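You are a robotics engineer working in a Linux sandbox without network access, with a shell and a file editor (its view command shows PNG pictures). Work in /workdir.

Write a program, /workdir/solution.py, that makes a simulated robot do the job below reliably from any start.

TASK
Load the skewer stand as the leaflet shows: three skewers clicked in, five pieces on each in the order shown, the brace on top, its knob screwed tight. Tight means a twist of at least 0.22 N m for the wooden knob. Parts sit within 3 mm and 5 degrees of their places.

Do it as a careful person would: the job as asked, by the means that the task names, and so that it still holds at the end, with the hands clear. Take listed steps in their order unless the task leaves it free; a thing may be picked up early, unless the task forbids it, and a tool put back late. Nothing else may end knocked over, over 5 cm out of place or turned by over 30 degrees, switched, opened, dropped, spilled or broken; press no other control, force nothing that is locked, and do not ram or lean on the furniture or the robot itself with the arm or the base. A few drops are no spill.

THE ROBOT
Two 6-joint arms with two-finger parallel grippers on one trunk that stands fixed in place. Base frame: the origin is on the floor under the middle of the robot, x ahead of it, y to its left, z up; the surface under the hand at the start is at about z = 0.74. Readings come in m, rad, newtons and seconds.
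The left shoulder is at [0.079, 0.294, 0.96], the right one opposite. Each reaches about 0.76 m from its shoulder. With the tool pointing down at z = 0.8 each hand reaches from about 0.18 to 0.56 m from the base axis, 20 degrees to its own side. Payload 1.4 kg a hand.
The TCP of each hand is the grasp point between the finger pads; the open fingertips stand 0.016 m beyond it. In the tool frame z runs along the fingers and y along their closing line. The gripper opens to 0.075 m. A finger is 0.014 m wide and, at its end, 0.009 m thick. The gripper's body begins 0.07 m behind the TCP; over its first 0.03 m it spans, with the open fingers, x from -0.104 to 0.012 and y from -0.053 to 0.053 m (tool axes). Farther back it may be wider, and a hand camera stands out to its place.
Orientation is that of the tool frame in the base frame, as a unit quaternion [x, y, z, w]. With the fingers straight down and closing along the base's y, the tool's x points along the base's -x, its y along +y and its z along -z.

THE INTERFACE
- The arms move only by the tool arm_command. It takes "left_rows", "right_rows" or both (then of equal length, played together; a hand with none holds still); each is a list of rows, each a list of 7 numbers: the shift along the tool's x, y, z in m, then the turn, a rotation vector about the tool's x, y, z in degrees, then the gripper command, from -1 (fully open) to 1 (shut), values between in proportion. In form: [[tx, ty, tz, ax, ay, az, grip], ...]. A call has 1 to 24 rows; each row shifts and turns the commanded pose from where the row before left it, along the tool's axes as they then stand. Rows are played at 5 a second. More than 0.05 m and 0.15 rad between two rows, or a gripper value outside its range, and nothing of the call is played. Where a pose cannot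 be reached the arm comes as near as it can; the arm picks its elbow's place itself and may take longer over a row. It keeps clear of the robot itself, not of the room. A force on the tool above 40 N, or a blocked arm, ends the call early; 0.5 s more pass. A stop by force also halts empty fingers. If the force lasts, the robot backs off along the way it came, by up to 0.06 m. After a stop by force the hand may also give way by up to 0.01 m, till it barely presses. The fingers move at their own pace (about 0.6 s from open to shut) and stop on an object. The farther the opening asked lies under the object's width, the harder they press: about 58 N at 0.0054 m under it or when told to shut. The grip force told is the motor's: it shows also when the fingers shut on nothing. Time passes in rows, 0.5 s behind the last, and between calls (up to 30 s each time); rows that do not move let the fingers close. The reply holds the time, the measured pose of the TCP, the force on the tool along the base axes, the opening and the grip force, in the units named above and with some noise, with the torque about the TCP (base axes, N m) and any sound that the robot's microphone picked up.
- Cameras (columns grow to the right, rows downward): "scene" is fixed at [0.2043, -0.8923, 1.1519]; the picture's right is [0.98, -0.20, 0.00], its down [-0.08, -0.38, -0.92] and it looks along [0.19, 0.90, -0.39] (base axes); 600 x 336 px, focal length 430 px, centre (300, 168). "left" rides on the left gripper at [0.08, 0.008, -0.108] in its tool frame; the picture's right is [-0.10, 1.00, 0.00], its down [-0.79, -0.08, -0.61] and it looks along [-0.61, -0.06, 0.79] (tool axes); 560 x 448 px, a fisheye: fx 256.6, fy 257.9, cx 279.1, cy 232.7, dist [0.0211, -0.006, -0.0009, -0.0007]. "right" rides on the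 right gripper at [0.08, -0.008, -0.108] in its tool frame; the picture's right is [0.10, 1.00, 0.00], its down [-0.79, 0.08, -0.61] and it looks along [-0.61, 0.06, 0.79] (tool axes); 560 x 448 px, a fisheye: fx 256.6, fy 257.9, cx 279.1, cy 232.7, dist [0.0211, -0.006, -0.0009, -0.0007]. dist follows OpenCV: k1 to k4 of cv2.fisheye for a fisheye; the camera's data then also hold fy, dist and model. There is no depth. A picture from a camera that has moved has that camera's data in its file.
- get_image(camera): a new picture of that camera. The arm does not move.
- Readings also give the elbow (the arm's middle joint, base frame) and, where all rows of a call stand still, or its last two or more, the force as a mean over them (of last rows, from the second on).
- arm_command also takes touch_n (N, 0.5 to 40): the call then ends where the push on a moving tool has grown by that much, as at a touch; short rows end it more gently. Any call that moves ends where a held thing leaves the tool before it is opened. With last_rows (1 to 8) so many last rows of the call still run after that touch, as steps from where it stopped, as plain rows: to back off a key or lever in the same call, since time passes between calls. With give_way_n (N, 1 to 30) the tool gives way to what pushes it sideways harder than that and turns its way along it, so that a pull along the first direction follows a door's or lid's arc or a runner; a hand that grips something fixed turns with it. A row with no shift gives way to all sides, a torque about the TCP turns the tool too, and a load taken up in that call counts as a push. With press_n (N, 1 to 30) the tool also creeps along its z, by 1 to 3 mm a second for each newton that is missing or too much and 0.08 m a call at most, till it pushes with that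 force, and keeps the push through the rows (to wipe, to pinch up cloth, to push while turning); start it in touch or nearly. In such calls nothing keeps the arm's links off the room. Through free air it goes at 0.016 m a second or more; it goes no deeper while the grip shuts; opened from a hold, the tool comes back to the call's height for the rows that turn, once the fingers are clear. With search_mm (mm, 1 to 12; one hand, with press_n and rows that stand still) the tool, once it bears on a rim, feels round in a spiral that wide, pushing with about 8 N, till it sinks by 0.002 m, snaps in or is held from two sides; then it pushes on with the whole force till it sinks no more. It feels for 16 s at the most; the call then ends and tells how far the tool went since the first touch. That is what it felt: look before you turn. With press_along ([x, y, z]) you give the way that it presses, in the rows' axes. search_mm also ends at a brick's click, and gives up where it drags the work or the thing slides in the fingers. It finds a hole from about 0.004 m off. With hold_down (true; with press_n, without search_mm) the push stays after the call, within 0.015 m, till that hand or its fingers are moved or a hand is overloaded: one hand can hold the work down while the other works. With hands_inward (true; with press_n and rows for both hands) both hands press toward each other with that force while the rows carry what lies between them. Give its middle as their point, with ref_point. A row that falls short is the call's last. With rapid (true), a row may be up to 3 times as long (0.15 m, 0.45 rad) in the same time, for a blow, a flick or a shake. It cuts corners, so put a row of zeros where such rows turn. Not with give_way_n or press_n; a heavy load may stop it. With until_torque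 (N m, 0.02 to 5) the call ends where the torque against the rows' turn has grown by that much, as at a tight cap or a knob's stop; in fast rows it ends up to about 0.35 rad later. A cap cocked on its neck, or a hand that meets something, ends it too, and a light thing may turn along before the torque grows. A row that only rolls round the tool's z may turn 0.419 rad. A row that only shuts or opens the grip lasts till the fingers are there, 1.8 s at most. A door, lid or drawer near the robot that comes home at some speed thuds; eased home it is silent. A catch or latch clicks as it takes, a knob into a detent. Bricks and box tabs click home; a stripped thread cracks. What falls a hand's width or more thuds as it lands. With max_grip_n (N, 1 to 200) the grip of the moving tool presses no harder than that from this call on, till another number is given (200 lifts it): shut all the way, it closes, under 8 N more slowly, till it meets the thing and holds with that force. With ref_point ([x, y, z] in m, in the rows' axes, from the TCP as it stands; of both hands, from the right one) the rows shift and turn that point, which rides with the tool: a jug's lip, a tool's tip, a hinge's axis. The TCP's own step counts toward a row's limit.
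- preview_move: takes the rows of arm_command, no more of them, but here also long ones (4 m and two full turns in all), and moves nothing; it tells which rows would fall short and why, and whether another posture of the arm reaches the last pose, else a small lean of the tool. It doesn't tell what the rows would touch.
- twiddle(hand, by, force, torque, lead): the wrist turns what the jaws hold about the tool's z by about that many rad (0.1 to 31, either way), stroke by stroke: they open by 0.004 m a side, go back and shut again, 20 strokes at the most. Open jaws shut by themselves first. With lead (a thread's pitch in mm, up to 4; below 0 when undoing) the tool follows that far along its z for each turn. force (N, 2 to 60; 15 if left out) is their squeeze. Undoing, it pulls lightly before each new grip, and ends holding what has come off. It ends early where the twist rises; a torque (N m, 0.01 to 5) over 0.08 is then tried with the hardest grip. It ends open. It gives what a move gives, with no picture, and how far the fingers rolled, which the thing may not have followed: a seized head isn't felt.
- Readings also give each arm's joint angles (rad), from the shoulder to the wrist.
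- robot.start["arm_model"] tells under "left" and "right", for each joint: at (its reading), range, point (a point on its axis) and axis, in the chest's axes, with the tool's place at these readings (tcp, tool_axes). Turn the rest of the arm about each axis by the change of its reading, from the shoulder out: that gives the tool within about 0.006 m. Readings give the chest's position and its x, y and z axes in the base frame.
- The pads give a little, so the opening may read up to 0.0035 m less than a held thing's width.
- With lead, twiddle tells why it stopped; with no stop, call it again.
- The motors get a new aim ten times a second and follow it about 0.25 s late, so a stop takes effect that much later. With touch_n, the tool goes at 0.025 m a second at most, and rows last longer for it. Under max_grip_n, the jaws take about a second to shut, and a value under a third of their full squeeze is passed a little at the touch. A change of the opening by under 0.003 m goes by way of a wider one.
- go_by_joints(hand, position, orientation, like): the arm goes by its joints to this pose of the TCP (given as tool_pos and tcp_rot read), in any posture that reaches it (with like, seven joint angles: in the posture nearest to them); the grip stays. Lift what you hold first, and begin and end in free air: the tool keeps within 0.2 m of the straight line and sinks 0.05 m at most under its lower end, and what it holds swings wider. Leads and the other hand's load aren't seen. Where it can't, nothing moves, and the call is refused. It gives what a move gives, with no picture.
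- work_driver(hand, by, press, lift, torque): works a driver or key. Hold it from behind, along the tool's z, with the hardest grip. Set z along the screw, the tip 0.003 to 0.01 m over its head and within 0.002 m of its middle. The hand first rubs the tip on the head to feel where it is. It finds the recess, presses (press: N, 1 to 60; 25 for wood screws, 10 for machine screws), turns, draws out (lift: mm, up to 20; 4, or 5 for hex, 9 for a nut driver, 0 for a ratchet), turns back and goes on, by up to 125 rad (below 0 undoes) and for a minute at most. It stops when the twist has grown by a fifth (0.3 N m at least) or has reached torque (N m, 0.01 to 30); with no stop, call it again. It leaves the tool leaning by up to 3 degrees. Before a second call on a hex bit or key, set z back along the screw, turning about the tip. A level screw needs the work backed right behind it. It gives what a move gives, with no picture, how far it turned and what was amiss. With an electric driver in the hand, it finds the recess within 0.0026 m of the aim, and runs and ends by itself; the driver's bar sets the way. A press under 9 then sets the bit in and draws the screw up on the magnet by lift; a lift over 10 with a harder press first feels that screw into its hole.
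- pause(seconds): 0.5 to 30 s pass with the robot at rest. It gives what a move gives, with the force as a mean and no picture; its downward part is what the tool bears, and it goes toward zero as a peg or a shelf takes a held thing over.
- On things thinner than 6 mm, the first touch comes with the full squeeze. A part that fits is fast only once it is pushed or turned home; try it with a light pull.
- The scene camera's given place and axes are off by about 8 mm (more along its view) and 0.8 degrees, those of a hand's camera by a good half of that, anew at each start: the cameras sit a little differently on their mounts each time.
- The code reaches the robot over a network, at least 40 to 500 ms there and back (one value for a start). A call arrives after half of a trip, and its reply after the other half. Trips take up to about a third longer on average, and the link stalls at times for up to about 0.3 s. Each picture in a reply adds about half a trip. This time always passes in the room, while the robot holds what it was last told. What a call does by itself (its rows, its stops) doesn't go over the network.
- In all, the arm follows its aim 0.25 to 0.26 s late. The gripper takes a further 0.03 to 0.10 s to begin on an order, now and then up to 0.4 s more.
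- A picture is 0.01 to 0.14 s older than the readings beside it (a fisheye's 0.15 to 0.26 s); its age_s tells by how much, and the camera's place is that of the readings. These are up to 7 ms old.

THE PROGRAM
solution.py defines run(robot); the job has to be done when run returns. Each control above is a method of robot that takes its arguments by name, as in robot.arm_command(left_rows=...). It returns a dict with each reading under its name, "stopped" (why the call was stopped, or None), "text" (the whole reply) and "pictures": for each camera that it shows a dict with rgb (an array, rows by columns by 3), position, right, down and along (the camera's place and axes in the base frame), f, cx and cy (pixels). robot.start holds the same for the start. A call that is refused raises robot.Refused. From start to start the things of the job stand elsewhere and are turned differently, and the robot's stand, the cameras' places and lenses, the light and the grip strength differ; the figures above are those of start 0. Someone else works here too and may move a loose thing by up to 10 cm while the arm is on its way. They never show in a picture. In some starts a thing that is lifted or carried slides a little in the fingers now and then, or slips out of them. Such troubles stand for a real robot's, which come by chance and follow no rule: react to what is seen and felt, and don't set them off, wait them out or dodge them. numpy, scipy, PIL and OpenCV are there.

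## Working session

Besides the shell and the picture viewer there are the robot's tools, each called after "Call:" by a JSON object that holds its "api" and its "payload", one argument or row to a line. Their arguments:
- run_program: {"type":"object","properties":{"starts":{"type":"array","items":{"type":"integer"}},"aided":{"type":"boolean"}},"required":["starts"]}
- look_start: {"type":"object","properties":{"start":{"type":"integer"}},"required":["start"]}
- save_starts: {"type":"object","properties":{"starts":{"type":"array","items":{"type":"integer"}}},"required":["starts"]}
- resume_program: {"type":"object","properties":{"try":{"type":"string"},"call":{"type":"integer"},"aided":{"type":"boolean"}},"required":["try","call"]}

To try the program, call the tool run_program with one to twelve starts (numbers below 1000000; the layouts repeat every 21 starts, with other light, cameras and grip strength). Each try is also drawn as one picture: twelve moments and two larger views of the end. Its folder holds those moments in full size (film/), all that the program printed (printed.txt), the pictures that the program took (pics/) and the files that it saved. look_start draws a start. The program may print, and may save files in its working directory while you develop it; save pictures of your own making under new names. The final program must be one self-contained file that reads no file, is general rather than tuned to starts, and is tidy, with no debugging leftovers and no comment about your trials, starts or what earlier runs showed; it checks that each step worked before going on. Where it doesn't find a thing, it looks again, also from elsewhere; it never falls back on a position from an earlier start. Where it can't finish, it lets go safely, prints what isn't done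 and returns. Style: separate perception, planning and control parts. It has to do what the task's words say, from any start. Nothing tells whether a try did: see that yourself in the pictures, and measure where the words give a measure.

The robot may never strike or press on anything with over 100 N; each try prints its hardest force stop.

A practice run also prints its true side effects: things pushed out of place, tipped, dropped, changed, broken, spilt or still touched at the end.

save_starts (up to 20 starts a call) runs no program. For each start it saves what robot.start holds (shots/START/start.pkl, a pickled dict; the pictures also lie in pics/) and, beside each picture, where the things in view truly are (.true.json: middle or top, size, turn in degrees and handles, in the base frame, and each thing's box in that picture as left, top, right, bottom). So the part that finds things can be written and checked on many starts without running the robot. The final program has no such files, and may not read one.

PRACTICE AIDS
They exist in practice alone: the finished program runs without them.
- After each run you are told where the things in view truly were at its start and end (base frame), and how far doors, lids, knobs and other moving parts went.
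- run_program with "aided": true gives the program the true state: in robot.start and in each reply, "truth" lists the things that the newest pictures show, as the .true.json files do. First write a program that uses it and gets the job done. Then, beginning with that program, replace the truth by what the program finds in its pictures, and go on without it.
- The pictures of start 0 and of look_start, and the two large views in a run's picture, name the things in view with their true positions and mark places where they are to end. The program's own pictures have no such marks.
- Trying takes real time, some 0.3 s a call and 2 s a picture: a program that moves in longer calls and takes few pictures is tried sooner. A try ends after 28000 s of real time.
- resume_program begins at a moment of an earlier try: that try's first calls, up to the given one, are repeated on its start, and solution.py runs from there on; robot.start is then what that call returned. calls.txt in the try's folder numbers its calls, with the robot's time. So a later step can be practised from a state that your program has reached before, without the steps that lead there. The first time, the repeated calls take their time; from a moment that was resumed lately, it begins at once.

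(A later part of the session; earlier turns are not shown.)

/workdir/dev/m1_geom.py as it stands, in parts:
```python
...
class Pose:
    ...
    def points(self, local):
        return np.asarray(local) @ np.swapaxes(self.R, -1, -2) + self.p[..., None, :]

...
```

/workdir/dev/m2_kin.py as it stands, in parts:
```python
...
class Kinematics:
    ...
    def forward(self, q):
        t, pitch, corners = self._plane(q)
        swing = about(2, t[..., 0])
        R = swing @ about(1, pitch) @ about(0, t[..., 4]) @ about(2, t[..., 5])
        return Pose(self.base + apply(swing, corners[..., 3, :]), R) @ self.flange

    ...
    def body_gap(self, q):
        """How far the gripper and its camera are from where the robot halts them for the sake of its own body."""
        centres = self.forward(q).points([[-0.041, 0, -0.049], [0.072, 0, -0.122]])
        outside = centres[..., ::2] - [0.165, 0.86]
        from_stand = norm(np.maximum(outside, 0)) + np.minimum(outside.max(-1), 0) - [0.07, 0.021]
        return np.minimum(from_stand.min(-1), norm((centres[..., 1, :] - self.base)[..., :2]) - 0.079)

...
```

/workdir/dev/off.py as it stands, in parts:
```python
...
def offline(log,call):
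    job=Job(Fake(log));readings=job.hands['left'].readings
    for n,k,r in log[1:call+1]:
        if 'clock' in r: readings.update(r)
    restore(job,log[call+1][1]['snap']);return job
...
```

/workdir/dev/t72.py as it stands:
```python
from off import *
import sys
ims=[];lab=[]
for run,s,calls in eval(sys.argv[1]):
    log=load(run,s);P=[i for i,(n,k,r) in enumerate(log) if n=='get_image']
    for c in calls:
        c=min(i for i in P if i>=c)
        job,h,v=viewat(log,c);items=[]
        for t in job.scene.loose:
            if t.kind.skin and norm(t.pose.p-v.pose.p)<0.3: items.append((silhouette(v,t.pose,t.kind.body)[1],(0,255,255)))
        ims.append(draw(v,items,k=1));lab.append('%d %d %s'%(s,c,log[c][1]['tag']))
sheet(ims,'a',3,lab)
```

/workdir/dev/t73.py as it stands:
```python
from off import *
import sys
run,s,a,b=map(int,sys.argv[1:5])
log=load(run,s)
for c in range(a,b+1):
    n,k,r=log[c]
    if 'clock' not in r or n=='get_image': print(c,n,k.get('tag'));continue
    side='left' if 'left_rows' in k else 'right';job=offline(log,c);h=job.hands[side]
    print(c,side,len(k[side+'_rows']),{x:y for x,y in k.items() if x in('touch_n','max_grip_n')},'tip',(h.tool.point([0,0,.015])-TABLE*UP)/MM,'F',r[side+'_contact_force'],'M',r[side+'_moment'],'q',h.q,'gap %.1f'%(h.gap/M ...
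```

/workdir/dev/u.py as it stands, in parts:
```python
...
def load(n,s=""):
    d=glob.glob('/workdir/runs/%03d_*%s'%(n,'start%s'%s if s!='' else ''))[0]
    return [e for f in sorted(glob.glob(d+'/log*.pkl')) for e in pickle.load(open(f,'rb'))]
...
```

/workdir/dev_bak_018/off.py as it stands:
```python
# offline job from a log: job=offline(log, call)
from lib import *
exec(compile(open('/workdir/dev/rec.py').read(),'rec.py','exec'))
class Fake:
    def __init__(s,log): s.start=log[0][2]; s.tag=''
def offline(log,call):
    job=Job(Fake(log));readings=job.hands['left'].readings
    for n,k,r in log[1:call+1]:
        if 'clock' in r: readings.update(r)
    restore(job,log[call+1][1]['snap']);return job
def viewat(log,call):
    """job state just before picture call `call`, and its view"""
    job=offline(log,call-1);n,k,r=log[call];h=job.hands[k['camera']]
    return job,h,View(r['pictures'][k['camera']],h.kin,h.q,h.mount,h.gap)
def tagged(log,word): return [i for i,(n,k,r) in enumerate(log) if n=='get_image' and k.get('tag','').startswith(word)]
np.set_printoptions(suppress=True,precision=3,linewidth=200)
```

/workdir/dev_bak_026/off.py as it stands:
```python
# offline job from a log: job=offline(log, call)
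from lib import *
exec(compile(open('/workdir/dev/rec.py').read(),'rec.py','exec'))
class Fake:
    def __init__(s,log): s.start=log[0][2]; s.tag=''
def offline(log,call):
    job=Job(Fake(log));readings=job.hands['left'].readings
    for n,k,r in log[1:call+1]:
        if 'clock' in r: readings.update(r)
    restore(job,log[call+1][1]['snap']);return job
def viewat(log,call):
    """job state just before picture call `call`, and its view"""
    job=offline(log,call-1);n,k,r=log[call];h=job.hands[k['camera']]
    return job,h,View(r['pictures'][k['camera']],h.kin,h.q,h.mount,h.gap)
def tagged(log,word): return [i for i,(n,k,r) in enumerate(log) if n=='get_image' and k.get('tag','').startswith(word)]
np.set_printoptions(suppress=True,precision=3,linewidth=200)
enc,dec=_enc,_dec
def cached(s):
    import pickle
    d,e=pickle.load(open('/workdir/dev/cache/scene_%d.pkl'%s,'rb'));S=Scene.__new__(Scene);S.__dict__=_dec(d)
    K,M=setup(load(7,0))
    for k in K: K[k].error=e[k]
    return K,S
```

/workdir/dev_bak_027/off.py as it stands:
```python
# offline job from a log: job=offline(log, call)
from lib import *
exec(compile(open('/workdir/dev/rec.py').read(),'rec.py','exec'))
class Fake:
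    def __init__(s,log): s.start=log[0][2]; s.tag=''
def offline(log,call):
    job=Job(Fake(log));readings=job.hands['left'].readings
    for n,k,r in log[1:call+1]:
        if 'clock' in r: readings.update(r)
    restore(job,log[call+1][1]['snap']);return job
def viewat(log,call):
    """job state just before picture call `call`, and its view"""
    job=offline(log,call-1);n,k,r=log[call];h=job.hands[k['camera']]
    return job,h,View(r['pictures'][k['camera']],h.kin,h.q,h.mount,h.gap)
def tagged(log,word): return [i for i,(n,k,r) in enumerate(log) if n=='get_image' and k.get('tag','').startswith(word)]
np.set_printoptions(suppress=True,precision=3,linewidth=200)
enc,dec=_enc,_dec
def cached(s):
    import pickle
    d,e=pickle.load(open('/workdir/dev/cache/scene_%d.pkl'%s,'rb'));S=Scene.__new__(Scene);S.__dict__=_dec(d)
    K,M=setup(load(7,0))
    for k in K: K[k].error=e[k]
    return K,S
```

View /workdir/v/a.png

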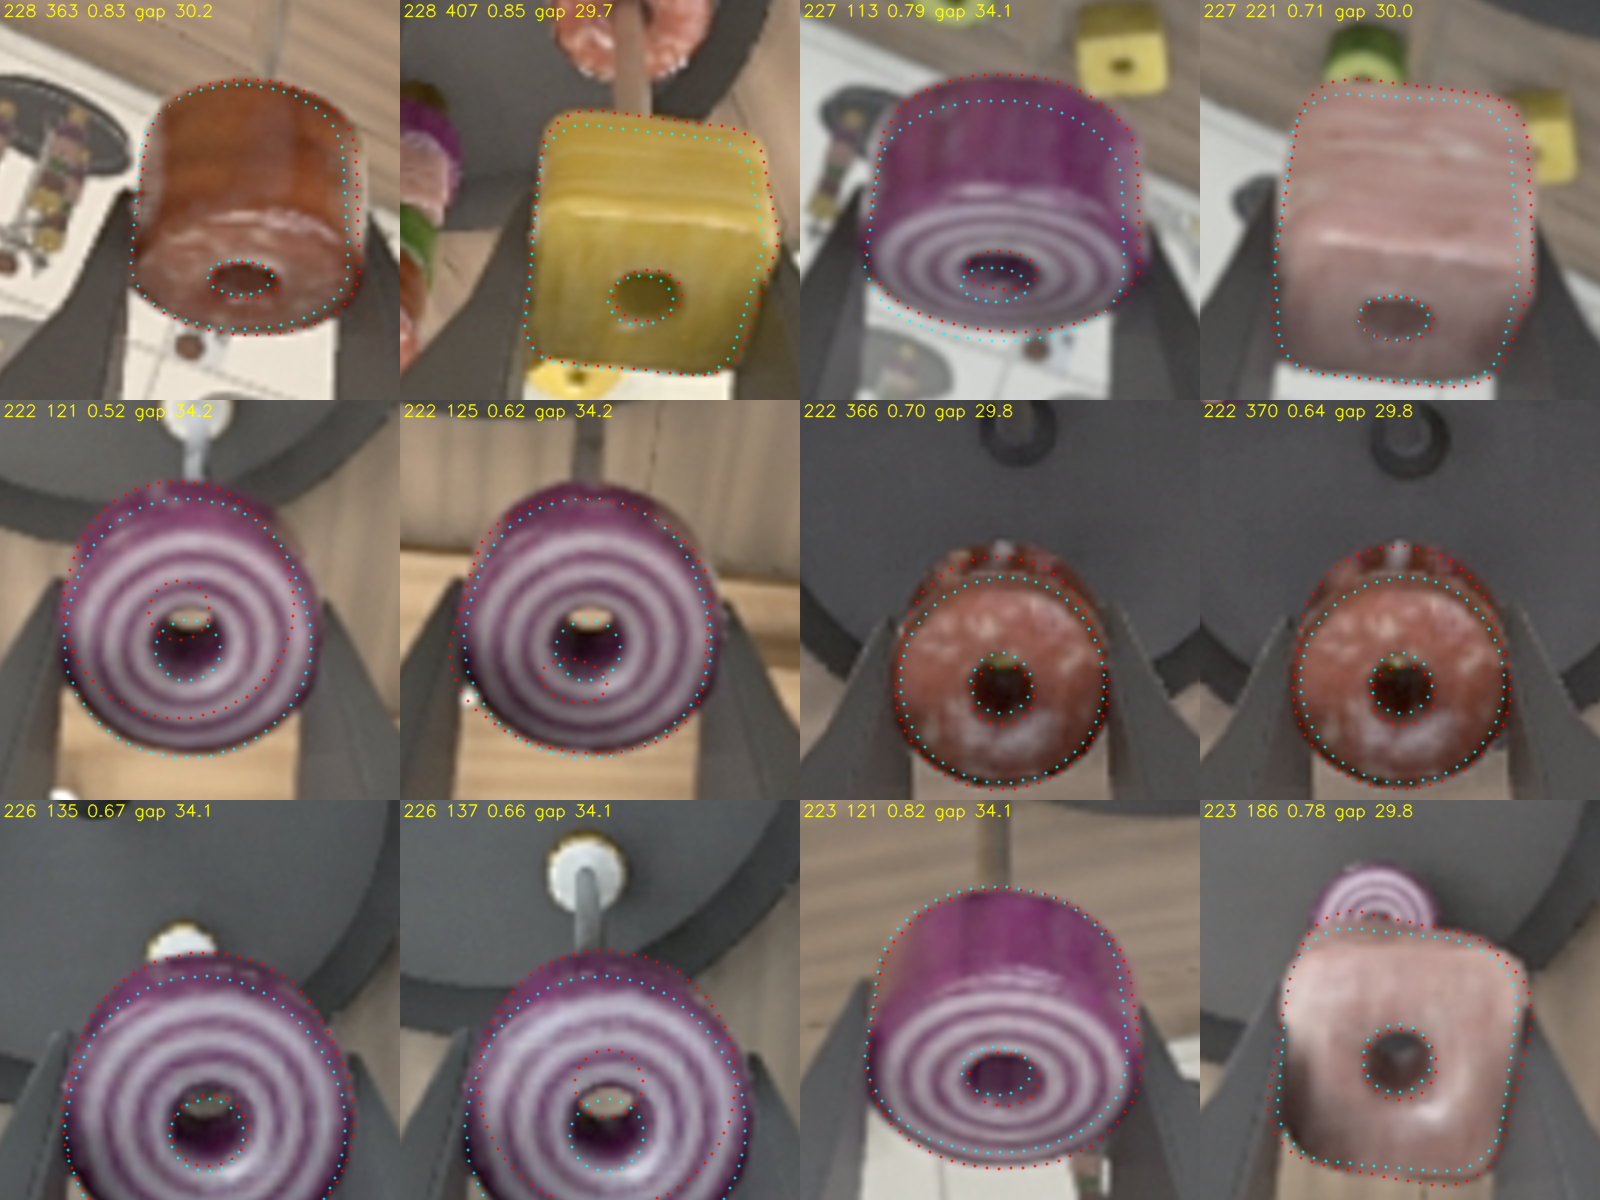

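```bash
cd /workdir/dev; python t73.py 37 223 320 333 | cut -c1-200; python t73.py 37 223 345 347 | cut -c1-200; python - <<'E'
from off import *
L=load(37,223)
for c in (346,347): print(L[c][2]['text'][:600].split('\n')[0:2])
job=offline(L,346);h=job.hands['left'];print('limits',h.kin.low,h.kin.high,'body gap',h.kin.body_gap(h.q),'err',h.kin.error, 'aim gap',h.kin.body_gap(h.aim))
f=L[346][1]['follow'];print(f[1],'\n',f[4],'\n',h.kin.body_gap(f[4]))
T=h.kin.forward(h.q);print(T.p,T.R,T.points([[-0.041, 0, -0.049], [0.072, 0, -0.122]]),h.kin.base)
E
grep -n "robot's body" ../runs/037*/printed.txt | cut -c1-60 | awk -F: '{print $1}' | uniq -c; grep -n "out of reach" ../runs/037_start222/printed.txt | cut -c1-150
```

```text
320 right 23 {} tip [210.909 240.198  63.125] F [-0.6, -2.3, 0.7] M [-0.02, 0.04, 0.01] q [1.15  1.134 0.82  1.051 1.358 1.883] gap 42.5 
321 get_image hover pickle
322 right 5 {} tip [203.288 245.474  27.215] F [-0.4, 0.2, -0.1] M [0.01, 0.0, 0.0] q [1.141 1.166 0.941 0.866 1.272 1.869] gap 42.5 
323 right 2 {} tip [201.528 249.283  31.567] F [-1.9, -1.3, 0.8] M [0.0, 0.01, -0.01] q [1.14  1.166 0.935 0.86  1.248 1.869] gap 42.5 
324 right 2 {} tip [199.328 248.095  32.122] F [-0.4, -0.8, 1.6] M [0.02, 0.02, -0.04] q [1.14  1.166 0.935 0.867 1.239 1.861] gap 42.5 
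325 right 4 {'touch_n': 12} tip [199.459 254.939  18.699] F [-2.0, -4.4, 3.2] M [-0.02, -0.11, -0.08] q [1.145 1.215 0.894 0.848 1.239 1.862] gap 42.8 
326 get_image at pickle
327 right 4 {} tip [197.657 249.959  20.756] F [0.8, 1.6, -0.2] M [0.04, -0.01, 0.04] q [1.145 1.196 0.92  0.852 1.243 1.847] gap 42.8 
328 right 2 {} tip [198.036 249.968  21.88 ] F [0.2, 0.4, 0.0] M [0.01, -0.01, -0.01] q [1.14  1.197 0.92  0.852 1.227 1.85 ] gap 42.7 
329 right 2 {} tip [196.719 249.49   21.623] F [0.7, 0.5, 0.0] M [-0.03, -0.04, -0.03] q [1.138 1.196 0.929 0.846 1.213 1.854] gap 42.7 
330 right 2 {} tip [195.122 249.508  22.834] F [-0.2, -0.1, -0.3] M [-0.01, -0.03, -0.01] q [1.136 1.197 0.929 0.848 1.196 1.855] gap 42.7 
331 right 4 {'touch_n': 12} tip [193.929 253.31   21.585] F [-1.2, -4.9, 4.1] M [0.0, -0.16, -0.1] q [1.141 1.22  0.887 0.869 1.196 1.862] gap 42.6 
332 get_image at pickle
333 right 6 {} tip [208.321 233.202  48.919] F [0.0, 1.6, 0.2] M [0.0, 0.01, -0.04] q [1.098 1.148 0.915 0.96  1.187 1.819] gap 42.7 
345 right 23 {} tip [ 269.029 -420.282  234.215] F [1.6, -0.9, 1.0] M [0.01, -0.02, -0.03] q [-0.482  0.089  1.709  1.368  1.59  -0.202] gap 42.7 
346 left 9 {} tip [212.951 250.262  68.261] F [1.7, -0.8, 0.3] M [0.01, 0.04, 0.0] q [0.426 0.014 2.501 0.649 1.669 0.072] gap 42.9 
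347 left 3 {} tip [211.605 250.47   68.063] F [0.1, -0.2, 0.3] M [-0.03, 0.03, -0.02] q [0.426 0.014 2.503 0.651 1.667 0.072] gap 42.9 
['clock: 620.6', 'left_tool_pos: [0.2169, 0.2429, 0.822]']
['clock: 622.6', 'left_tool_pos: [0.2158, 0.2433, 0.8215]']
limits [-2.583 -1.536  0.035 -1.536  0.035 -2.059] [3.019 2.059 3.054 1.536 3.107 2.059] body gap 0.018723004349578895 err [-0.005 -0.006  0.003  0.04   0.018 -0.012  0.001 -0.     0.009  0.001 -0.002 -0.002] aim gap 0.018723004349578895
[-0.222 -0.01   1.778  1.33   1.553 -0.213] 
 [[-0.172 -0.009  1.834  1.278  1.562 -0.191]
 [-0.072 -0.006  1.947  1.173  1.58  -0.147]
 [ 0.029 -0.004  2.06   1.068  1.597 -0.103]
 [ 0.131 -0.001  2.175  0.961  1.616 -0.058]
 [ 0.235  0.001  2.292  0.852  1.634 -0.013]
 [ 0.342  0.004  2.412  0.74   1.653  0.034]
 [ 0.452  0.006  2.536  0.625  1.673  0.083]
 [ 0.486  0.007  2.574  0.589  1.679  0.097]] 
 [0.083 0.079 0.072 0.062 0.049 0.032 0.012 0.003]
[0.217 0.243 0.822] [[-0.938  0.347  0.02 ]
 [ 0.347  0.933  0.099]
 [ 0.015  0.099 -0.995]] [[0.255 0.224 0.87 ]
 [0.147 0.256 0.944]] [0.06  0.3   0.919]
     13 ../runs/037_start223/printed.txt
121:Setback with the onion: out of reach
323:Setback with the sausage: out of reach
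326:Setback with the sausage: out of reach
```

```bash
cd /workdir/dev; python - <<'E'
from off import *
L=load(37,223)
print([l for l in L[346][2]['text'].split('\n') if 'reach' in l])
E
python t72.py "[(37,223,[317,321,326,332,336,339])]"
```

```text
["left hand out of reach, approached as far as the arm can: row 7 (row 7: the arm would meet the robot's body; short by 0.009 m and 0.017 rad)"]
```

View /workdir/v/a.png

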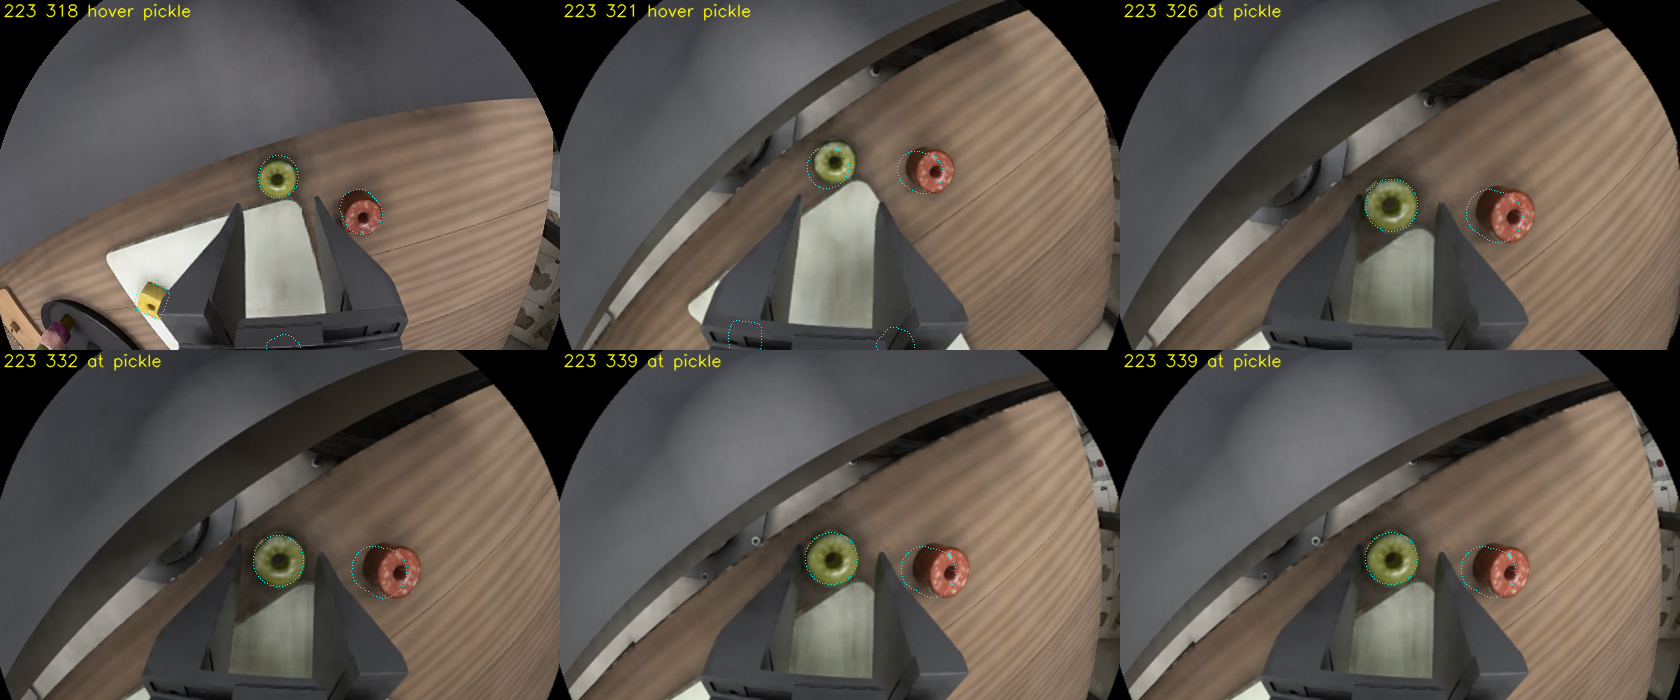

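```bash
cd /workdir/dev; ls; wc -l m*.py
```

```text
base.py
build.sh
cache
cam.py
dims.py
e4.py
e5.py
e6.py
e7.py
ed.py
edge.py
hs.py
ih.py
kin.py
lib.py
lib0.py
m1_geom.py
m2_kin.py
m3_view.py
m4_things.py
m5_plan.py
m6_arm.py
m7_job.py
off.py
old
ov.sh
pose5.pkl
pose5b.pkl
rec.py
sh.py
sv.py
t1.py
t10.py
t11.py
t12.py
t13.py
t14.py
t15.py
t16.py
t17.py
t18.py
t19.py
t2.py
t20.py
t21.py
t22.py
t23.py
t24.py
t25.py
t26.py
t27.py
t28.py
t29.py
t3.py
t30.py
t31.py
t32.py
t33.py
t4.py
t40.py
t41.py
t42.py
t43.py
t44.py
t45.py
t46.py
t47.py
t48.py
t5.py
t50.py
t51.py
t52.py
t53.py
t54.py
t55.py
t56.py
t57.py
t58.py
t59.py
t6.py
t60.py
t61.py
t62.py
t63.py
t64.py
t65.py
t66.py
t67.py
t68.py
t69.py
t7.py
t70.py
t71.py
t72.py
t73.py
t74.py
t75.py
t76.py
t77.py
t78.py
t79.py
t8.py
t80.py
t81.py
t82.py
t83.py
t84.py
t9.py
u.py
x_block.py
x_drop.py
x_pick.py
x_prev.py
x_touch.py
   141 m1_geom.py
   104 m2_kin.py
   311 m3_view.py
   677 m4_things.py
   410 m5_plan.py
   216 m6_arm.py
   465 m7_job.py
  2324 total
```

```bash
cd /workdir/dev; cat m3_view.py
```

```text
# ======================================================================================
# Perception: pictures, outlines and model fitting
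# ======================================================================================

IMAGE_RADIUS = 270
ANCHOR = np.array([-1.5, 0, 10]) * MM
FINGER_OUTLINE = np.array([[-31.1, 0.7, -13.4], [-17.9, -0.3, 1.0], [-5.7, -0.7, 12.3], [-4.1, -0.7, 14.0],
                           [4.8, -0.5, 14.0], [6.3, 1.5, 15.6], [5.3, 5.4, -1.3], [5.7, 7.0, -11.6],
                           [5.2, 16.6, -33.7]]) * MM
FINGER_ROOT = np.array([[-75, 0, -52], [5, 0, -45], [5, 28, -55]]) * MM


def sample(image, uv):
    flat = np.asarray(uv, np.float32).reshape(-1, 2)
    pad = -len(flat) % 256
    grid = np.pad(flat, ((0, pad), (0, 0))).reshape(-1, 256, 2)
    values = cv2.remap(image, grid, None, cv2.INTER_LINEAR).reshape((-1,) + image.shape[2:])
    return values[:len(flat)].reshape(np.shape(uv)[:-1] + image.shape[2:])


def blank(mask, rim):
    rim = rim.round().astype(np.int32)
    cv2.fillPoly(mask, [rim], 0)
    cv2.polylines(mask, [rim], True, 0, 3)


def camera_pose(picture):
    axes = np.transpose([picture["right"], picture["down"], picture["along"]])
    return Pose(picture["position"], nearest_rotation(axes))


class View:
    """One fisheye picture of a hand camera: its optics, its pose and its colour classes."""

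    def __init__(self, picture, kin, q, mount, gap):
        self.image = np.asarray(picture["rgb"], np.float32)
        self.focal = np.array([picture["f"], picture["fy"]])
        self.centre = np.array([picture["cx"], picture["cy"]])
        self.bend = np.r_[picture["dist"][::-1], 1.0]
        self.kin, self.q, self.gap = kin, q, gap
        grey = self.image[385:445, 230:330].mean((0, 1))
        level = np.log(cv2.GaussianBlur(self.image, (0, 0), 0.7) + 3) - np.log(grey + 3)
        red, yellow = level[..., 0] - level[..., 1], level[..., 1] - level[..., 2] - 0.02
        self.hue, self.chroma, self.light = np.arctan2(yellow, red) / DEG, np.hypot(red, yellow), level.mean(2)
        self.classes = {}
        self.remount(mount)

    def remount(self, mount):
        self.mount, self.pose = mount, self.kin.true_pose(self.q) @ mount
        self.free = self._past_the_gripper()

    def _past_the_gripper(self):
        free = np.zeros(self.light.shape, np.uint8)
        cv2.circle(free, tuple(int(c) for c in self.centre), IMAGE_RADIUS, 1, -1)
        free[:3], free[338:] = 0, 0
        for side in (-1, 1):
            finger = (np.vstack([FINGER_OUTLINE, FINGER_ROOT]) + [0, self.gap / 2, 0]) * [1, side, 1]
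            blank(free, cv2.convexHull(self.pixels(self.mount.inverse().points(finger)).astype(np.float32)))
        return free.astype(np.float32)

    def without(self, bodies):
        """This view, with whatever the convex bodies cover left out."""
        view = copy.copy(self)
        view.free = self.free.copy()
        for body in bodies:
            rim = silhouette(self, Pose(np.zeros(3)), body)[1]
            if norm(rim - self.centre).min() < IMAGE_RADIUS:
                blank(view.free, rim)
        return view

    @property
    def tool(self):
        return self.pose @ self.mount.inverse()

    def pixels(self, local):
        off_axis = norm(local[..., :2]) + 1e-12
        angle = np.arctan2(off_axis, local[..., 2])
        radius = angle * np.polyval(self.bend, np.minimum(angle, 1.3) ** 2)
        return local[..., :2] * (radius / off_axis)[..., None] * self.focal + self.centre

    def project(self, points):
        return self.pixels((np.asarray(points) - self.pose.p) @ self.pose.R)

    def rays(self, uv):
        flat = (np.asarray(uv, float) - self.centre) / self.focal
        angle = radius = norm(flat) + 1e-12
        for _ in range(5):
            angle = radius / np.polyval(self.bend, angle ** 2)
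        local = np.concatenate([flat * (np.sin(angle) / radius)[..., None], np.cos(angle)[..., None]], -1)
        return local @ self.pose.R.T

    def on_level(self, uv, height):
        """Where the rays through uv meet the level plane at height."""
        rays, eye = self.rays(uv), self.pose.p
        return eye + rays * ((height - eye[2]) / np.minimum(rays[..., 2], -0.02))[..., None]

    def sees(self, points):
        return sample(self.free, self.project(points)) > 0.99

    def at(self, name, points):
        return sample(self.colour(name), self.project(points))

    def colour(self, name):
        """How much each pixel looks like the named material, from 0 to 1."""
        if name not in self.classes:
            self.classes[name] = MATERIALS[name](self).astype(np.float32)
        return self.classes[name]

    def tinted(self, hues, chromas):
        return ramp(self.hue, *hues[:2]) * ramp(self.hue, *hues[:1:-1]) * ramp(self.chroma, *chromas)

    def skin(self, pixels):
        """The hue and the chroma of the patch that the pixels span, apart from where it is dazzling or glossy."""
        hull = cv2.fillConvexPoly(np.zeros_like(self.free), cv2.convexHull(pixels.astype(np.int32)), 1)
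        inside = hull * self.free > 0
        if not inside.any():
            return np.nan, np.nan
        peak = self.image[inside].max(1)
        return np.median(self.hue[inside][peak <= max(250, np.percentile(peak, 15))]), np.percentile(self.chroma[inside], 80)

    def blobs(self, name, least=12):
        """The pixels of each patch of a material."""
        mask = (self.colour(name) * self.free > 0.5).astype(np.uint8)
        count, labels, stats, _ = cv2.connectedComponentsWithStats(mask, connectivity=4)
        return [np.argwhere(labels[y:y + h, x:x + w] == i)[:, ::-1] + [x, y]
                for i, (x, y, w, h, area) in enumerate(stats) if i and area >= least]


def light_wood(view):
    """The wooden board has the table's hue, but is more golden than the table, even in a glare."""
    wooden = view.tinted((38, 45, 64, 72), (0.1, 0.14))
    golden = np.log(np.maximum(view.chroma * np.sin(view.hue * DEG), 0.01)) + 0.5 * view.light
    return wooden * ramp(golden - np.median(np.r_[golden[wooden * view.free > 0.5], 0]), 0.14, 0.32)


MATERIALS = {
    "onion": lambda v: v.tinted((-80, -60, -8, 4), (0.10, 0.2)),
    "pork": lambda v: v.tinted((-5, 5, 28, 38), (0.12, 0.22)) * ramp(v.chroma, 0.56, 0.44),
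    "sausage": lambda v: v.tinted((-5, 5, 30, 40), (0.28, 0.42)),
    "meat": lambda v: v.tinted((-5, 5, 30, 40), (0.06, 0.14)),
    "pickle": lambda v: v.tinted((78, 86, 115, 130), (0.22, 0.42)),
    "pineapple": lambda v: v.tinted((60, 68, 84, 90), (0.3, 0.55)),
    "brass": lambda v: v.tinted((50, 62, 86, 95), (0.3, 0.7)),
    "dark": lambda v: ramp(v.chroma, 0.24, 0.12) * ramp(v.light, 0.55, 0.3),
    "steel": lambda v: ramp(v.chroma, 0.25, 0.13) * ramp(v.light, -0.1, 0.2),
    "white": lambda v: ramp(v.chroma, 0.24, 0.16) * ramp(v.light, 0.6, 0.9),
    "wood": light_wood,
    "table": lambda v: v.tinted((32, 40, 62, 70), (0.14, 0.23)),
    "knob": lambda v: v.tinted((22, 28, 42, 47), (0.3, 0.4)),
    "shade": lambda v: -v.light,
}


def lathe(*profile, corners=36):
    """Points on a body of revolution given as (radius, height) pairs in mm."""
    circle = heading(np.arange(corners) * 2 * np.pi / corners)
    return np.vstack([radius * circle + height * UP for radius, height in profile]) * MM


def slab(length, width, corner, *profile):
    """Points on a box with rounded corners; profile gives (inset, height) pairs, all in mm."""
    angles = (np.arange(4)[:, None] + np.linspace(0, 1, 7)).ravel() * np.pi / 2
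    centres = np.repeat([[1, 1, 0], [-1, 1, 0], [-1, -1, 0], [1, -1, 0]], 7, 0) * [length / 2 - corner,
                                                                                width / 2 - corner, 0]
    return np.vstack([centres + (corner - inset) * heading(angles) + height * UP for inset, height in profile]) * MM


# A convex part of a thing. Only its outline above floor counts; with no material, any edge will do.
Part = collections.namedtuple("Part", "material body floor", defaults=[-1.0])


def silhouette(view, pose, body, spacing=3.0):
    """Evenly spaced points of a convex body on its outline, their pixels and outward normals."""
    eye = pose.inverse() @ view.pose
    sight = body - eye.p
    along = unit(sight.mean(0))
    across = unit(np.cross(along, eye.R[:, 1]))
    flat = sight @ np.stack([across, np.cross(along, across)], 1) / np.maximum(sight @ along, 1e-3)[:, None]
    first = body[cv2.convexHull((flat * 1000).astype(np.float32), returnPoints=False)[:, 0]]
    loop = np.vstack([first, first[:1]])
    into_camera = eye.inverse()
    run = np.r_[0, np.cumsum(norm(np.diff(view.pixels(into_camera.points(loop)), axis=0)) + 1e-9)]
    at = np.linspace(0, run[-1], int(np.clip(run[-1] / spacing, 16, 140)), endpoint=False) + 1e-3
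    points, ahead = (np.stack([np.interp(s, run, c) for c in loop.T], 1) for s in (at, at + 0.01))
    uv = view.pixels(into_camera.points(points))
    normal = unit((view.pixels(into_camera.points(ahead)) - uv)[:, ::-1] * [1, -1])
    return points, uv, normal * np.sign(np.sum(normal * (uv - uv.mean(0))))


def find_edges(view, material, uv, normal, reach):
    """Where the material ends along each normal, to a fraction of a pixel, and whether it does."""
    steps = np.arange(-reach - 3, reach + 3.01, 0.5)
    line = uv[:, None] + normal[:, None] * steps[:, None]
    k = np.arange(6, len(steps) - 6)
    if material:
        total = np.cumsum(np.pad(sample(view.colour(material), line), ((0, 0), (1, 0))), 1)
        drop = (total[:, k] - total[:, k - 6] - total[:, k + 7] + total[:, k + 1]) / 6
    else:
        level = np.log(sample(view.image, line) + 20)
        drop = np.tanh(2.5 * norm(level[:, k - 2] - level[:, k + 2]))
    best = np.argmax(drop - 0.25 * (steps[k] / reach) ** 2, 1)
    found, offset = drop[np.arange(len(uv)), best] > 0.3, steps[k][best]
    for _ in range(2):
        across = offset[:, None] + np.arange(-3, 3.01, 0.5)
        rgb = sample(view.image, uv[:, None] + normal[:, None] * across[..., None])
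        inner, outer = rgb[:, :3].mean(1), rgb[:, -3:].mean(1)
        contrast = np.sum((inner - outer) ** 2, 1) + 1e-6
        share = np.einsum("nsc,nc->ns", rgb[:, 2:-2] - outer[:, None], inner - outer) / contrast[:, None]
        offset = offset + np.clip(np.clip(share, 0, 1).sum(1) * 0.5 - 2.25, -1, 1) * (contrast > 100)
    return uv + normal * offset[:, None], found


def trace(view, pose, parts, reach):
    """Matches a thing's outline to the picture: its points, their edges, normals and which were found."""
    outlines = [silhouette(view, pose, part.body) for part in parts]
    heights = [part.body.mean(0) @ pose.R[2] for part in parts]
    matches = []
    for part, height, (points, uv, normal) in zip(parts, heights, outlines):
        shown = (sample(view.free, uv + 1.5 * normal) > 0.99) & (points[:, 2] > part.floor)
        for other, above, (_, rim, _) in zip(parts, heights, outlines):
            if other is not part and (above > height or other.material and other.material == part.material):
                rim = rim.astype(np.float32)
                shown &= [cv2.pointPolygonTest(rim, tuple(map(float, p)), False) < 0 for p in uv + 2 * normal]
        edge, found = find_edges(view, part.material, uv, normal, reach)
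        matches.append((points[shown], edge[shown], normal[shown], found[shown]))
    return [np.concatenate(column) for column in zip(*matches)]


def descend(misses, x, reach, edges):
    """Robust Gauss-Newton steps on x, whose prior is the unit normal; the first misses are in pixels."""
    for softness in (reach, reach / 2, reach / 4):
        miss = misses(x)
        slope = np.stack([misses(x + step) - miss for step in np.eye(len(x)) * 1e-4], 1) * 1e4
        weight = np.ones(len(miss))
        weight[:edges] = 1 / (1 + (miss[:edges] / softness) ** 2) / max(0.6, reach / 3) ** 2
        information = slope.T @ (slope * weight[:, None]) + np.eye(len(x))
        x = x - np.linalg.solve(information, slope.T @ (weight * miss) + x)
    return x, information


class Fit:
    """The parameters x of place(x) that lay a thing's outline on its edges in the views.

    spread is how far x is expected to lie from zero. support counts the outline points that lie on
    edges, agreement is their share of those in sight, and doubt the standard deviation of x.
    """

    def __init__(self, views, parts, place, spread, reaches=(5, 3, 2), start=0.0):
        spread = np.asarray(spread, float)
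        scaled = start / spread
        for reach in reaches:
            matches = [trace(view, place(scaled * spread), parts, reach) for view in views]
            found = np.concatenate([match[3] for match in matches])

            def misses(y):
                pose = place(y * spread)
                return np.concatenate([np.sum((view.project(pose.points(points)) - edge) * normal, 1)
                                       for view, (points, edge, normal, _) in zip(views, matches)])[found]

            scaled, information = descend(misses, scaled, reach, found.sum())
        self.x, self.pose = scaled * spread, place(scaled * spread)
        self.support = float(np.sum(np.exp(-(misses(scaled) / 1.2) ** 2)))
        self.agreement = self.support / max(len(found), 12)
        self.doubt = np.sqrt(np.diag(np.linalg.inv(information))) * spread


def fit_pose(views, parts, pose, spread, reaches=(5, 3, 2)):
    """Fits a thing near pose; spread is (level shift, height, tilt, turn about the vertical)."""
    return Fit(views, parts, pose.nudged, np.array(spread)[[0, 0, 1, 2, 2, 3]], reaches)


def track(view, parts, pose, frame, spread, glossy):
    """Refits a thing close to the camera; spread is how far it may have shifted and turned in frame.

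    Its colour tells where it is across the line of sight. Gloss breaks up colours, so its size, which
    tells the distance, is taken from plain edges, and so is the tilt of a glossy thing.
    """
    def place(x):
        return frame @ Pose(x[:3], turn(x[3:])) @ frame.inverse() @ pose

    sight = np.r_[unit(pose.p - view.pose.p) @ frame.R, 0, 0, 0]
    across = np.eye(6) - np.outer(sight, sight)
    rough = Fit([view], parts[:1] + [part for part in parts[1:] if part.material], lambda x: place(across @ x),
                np.r_[[5 * MM] * 3, [0.1 * DEG] * 2 if glossy else spread[3:5], spread[5]], (10, 4))
    fit = Fit([view], [part._replace(material=None) for part in parts], place, spread, (3, 2, 2), across @ rough.x)
    fit.agreement = min(fit.agreement, 2 * rough.agreement)
    return fit


def fit_mount(views):
    """Where the camera truly sits on the hand, from the outline of the open fingers."""
    counts = [5, 6, 4, 1, 1, 5, 4, 7]
    rim = np.array([(a + (b - a) * (i + 0.5) / n, b - a)
                    for a, b, n in zip(FINGER_OUTLINE, FINGER_OUTLINE[1:], counts) for i in range(n)])
    view, mirror = views[0], np.array([1, -1, 1])
    points = rim[:, 0] + [0, view.gap / 2, 0]
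    points = view.mount.inverse().points(np.vstack([points, points * mirror]))
    ahead = points + 0.01 * np.vstack([rim[:, 1], -rim[:, 1] * mirror]) @ view.mount.R
    normal = unit((view.pixels(ahead) - view.pixels(points))[:, ::-1] * [1, -1])
    shifts = np.mgrid[-12:13, -12:13, -21:22:3].reshape(3, -1).T * MM
    uv = view.pixels(points - shifts[:, None])
    score = sum(np.clip(sample(v.light, uv + 1.5 * normal) - sample(v.light, uv - 1.5 * normal), -0.1, 0.3).mean(1)
                for v in views)
    shift = shifts[score.argmax()]
    for reach in (3, 2):
        edges = [find_edges(v, "shade", view.pixels(points - shift), normal, reach) for v in views]
        shift = least_squares(lambda s: np.concatenate([np.sum((view.pixels(points - s) - edge) * normal, 1)[found]
                                                        for edge, found in edges]),
                              shift, loss="cauchy", f_scale=0.5, x_scale=MM).x
    return Pose(view.mount.point(shift), view.mount.R)
```

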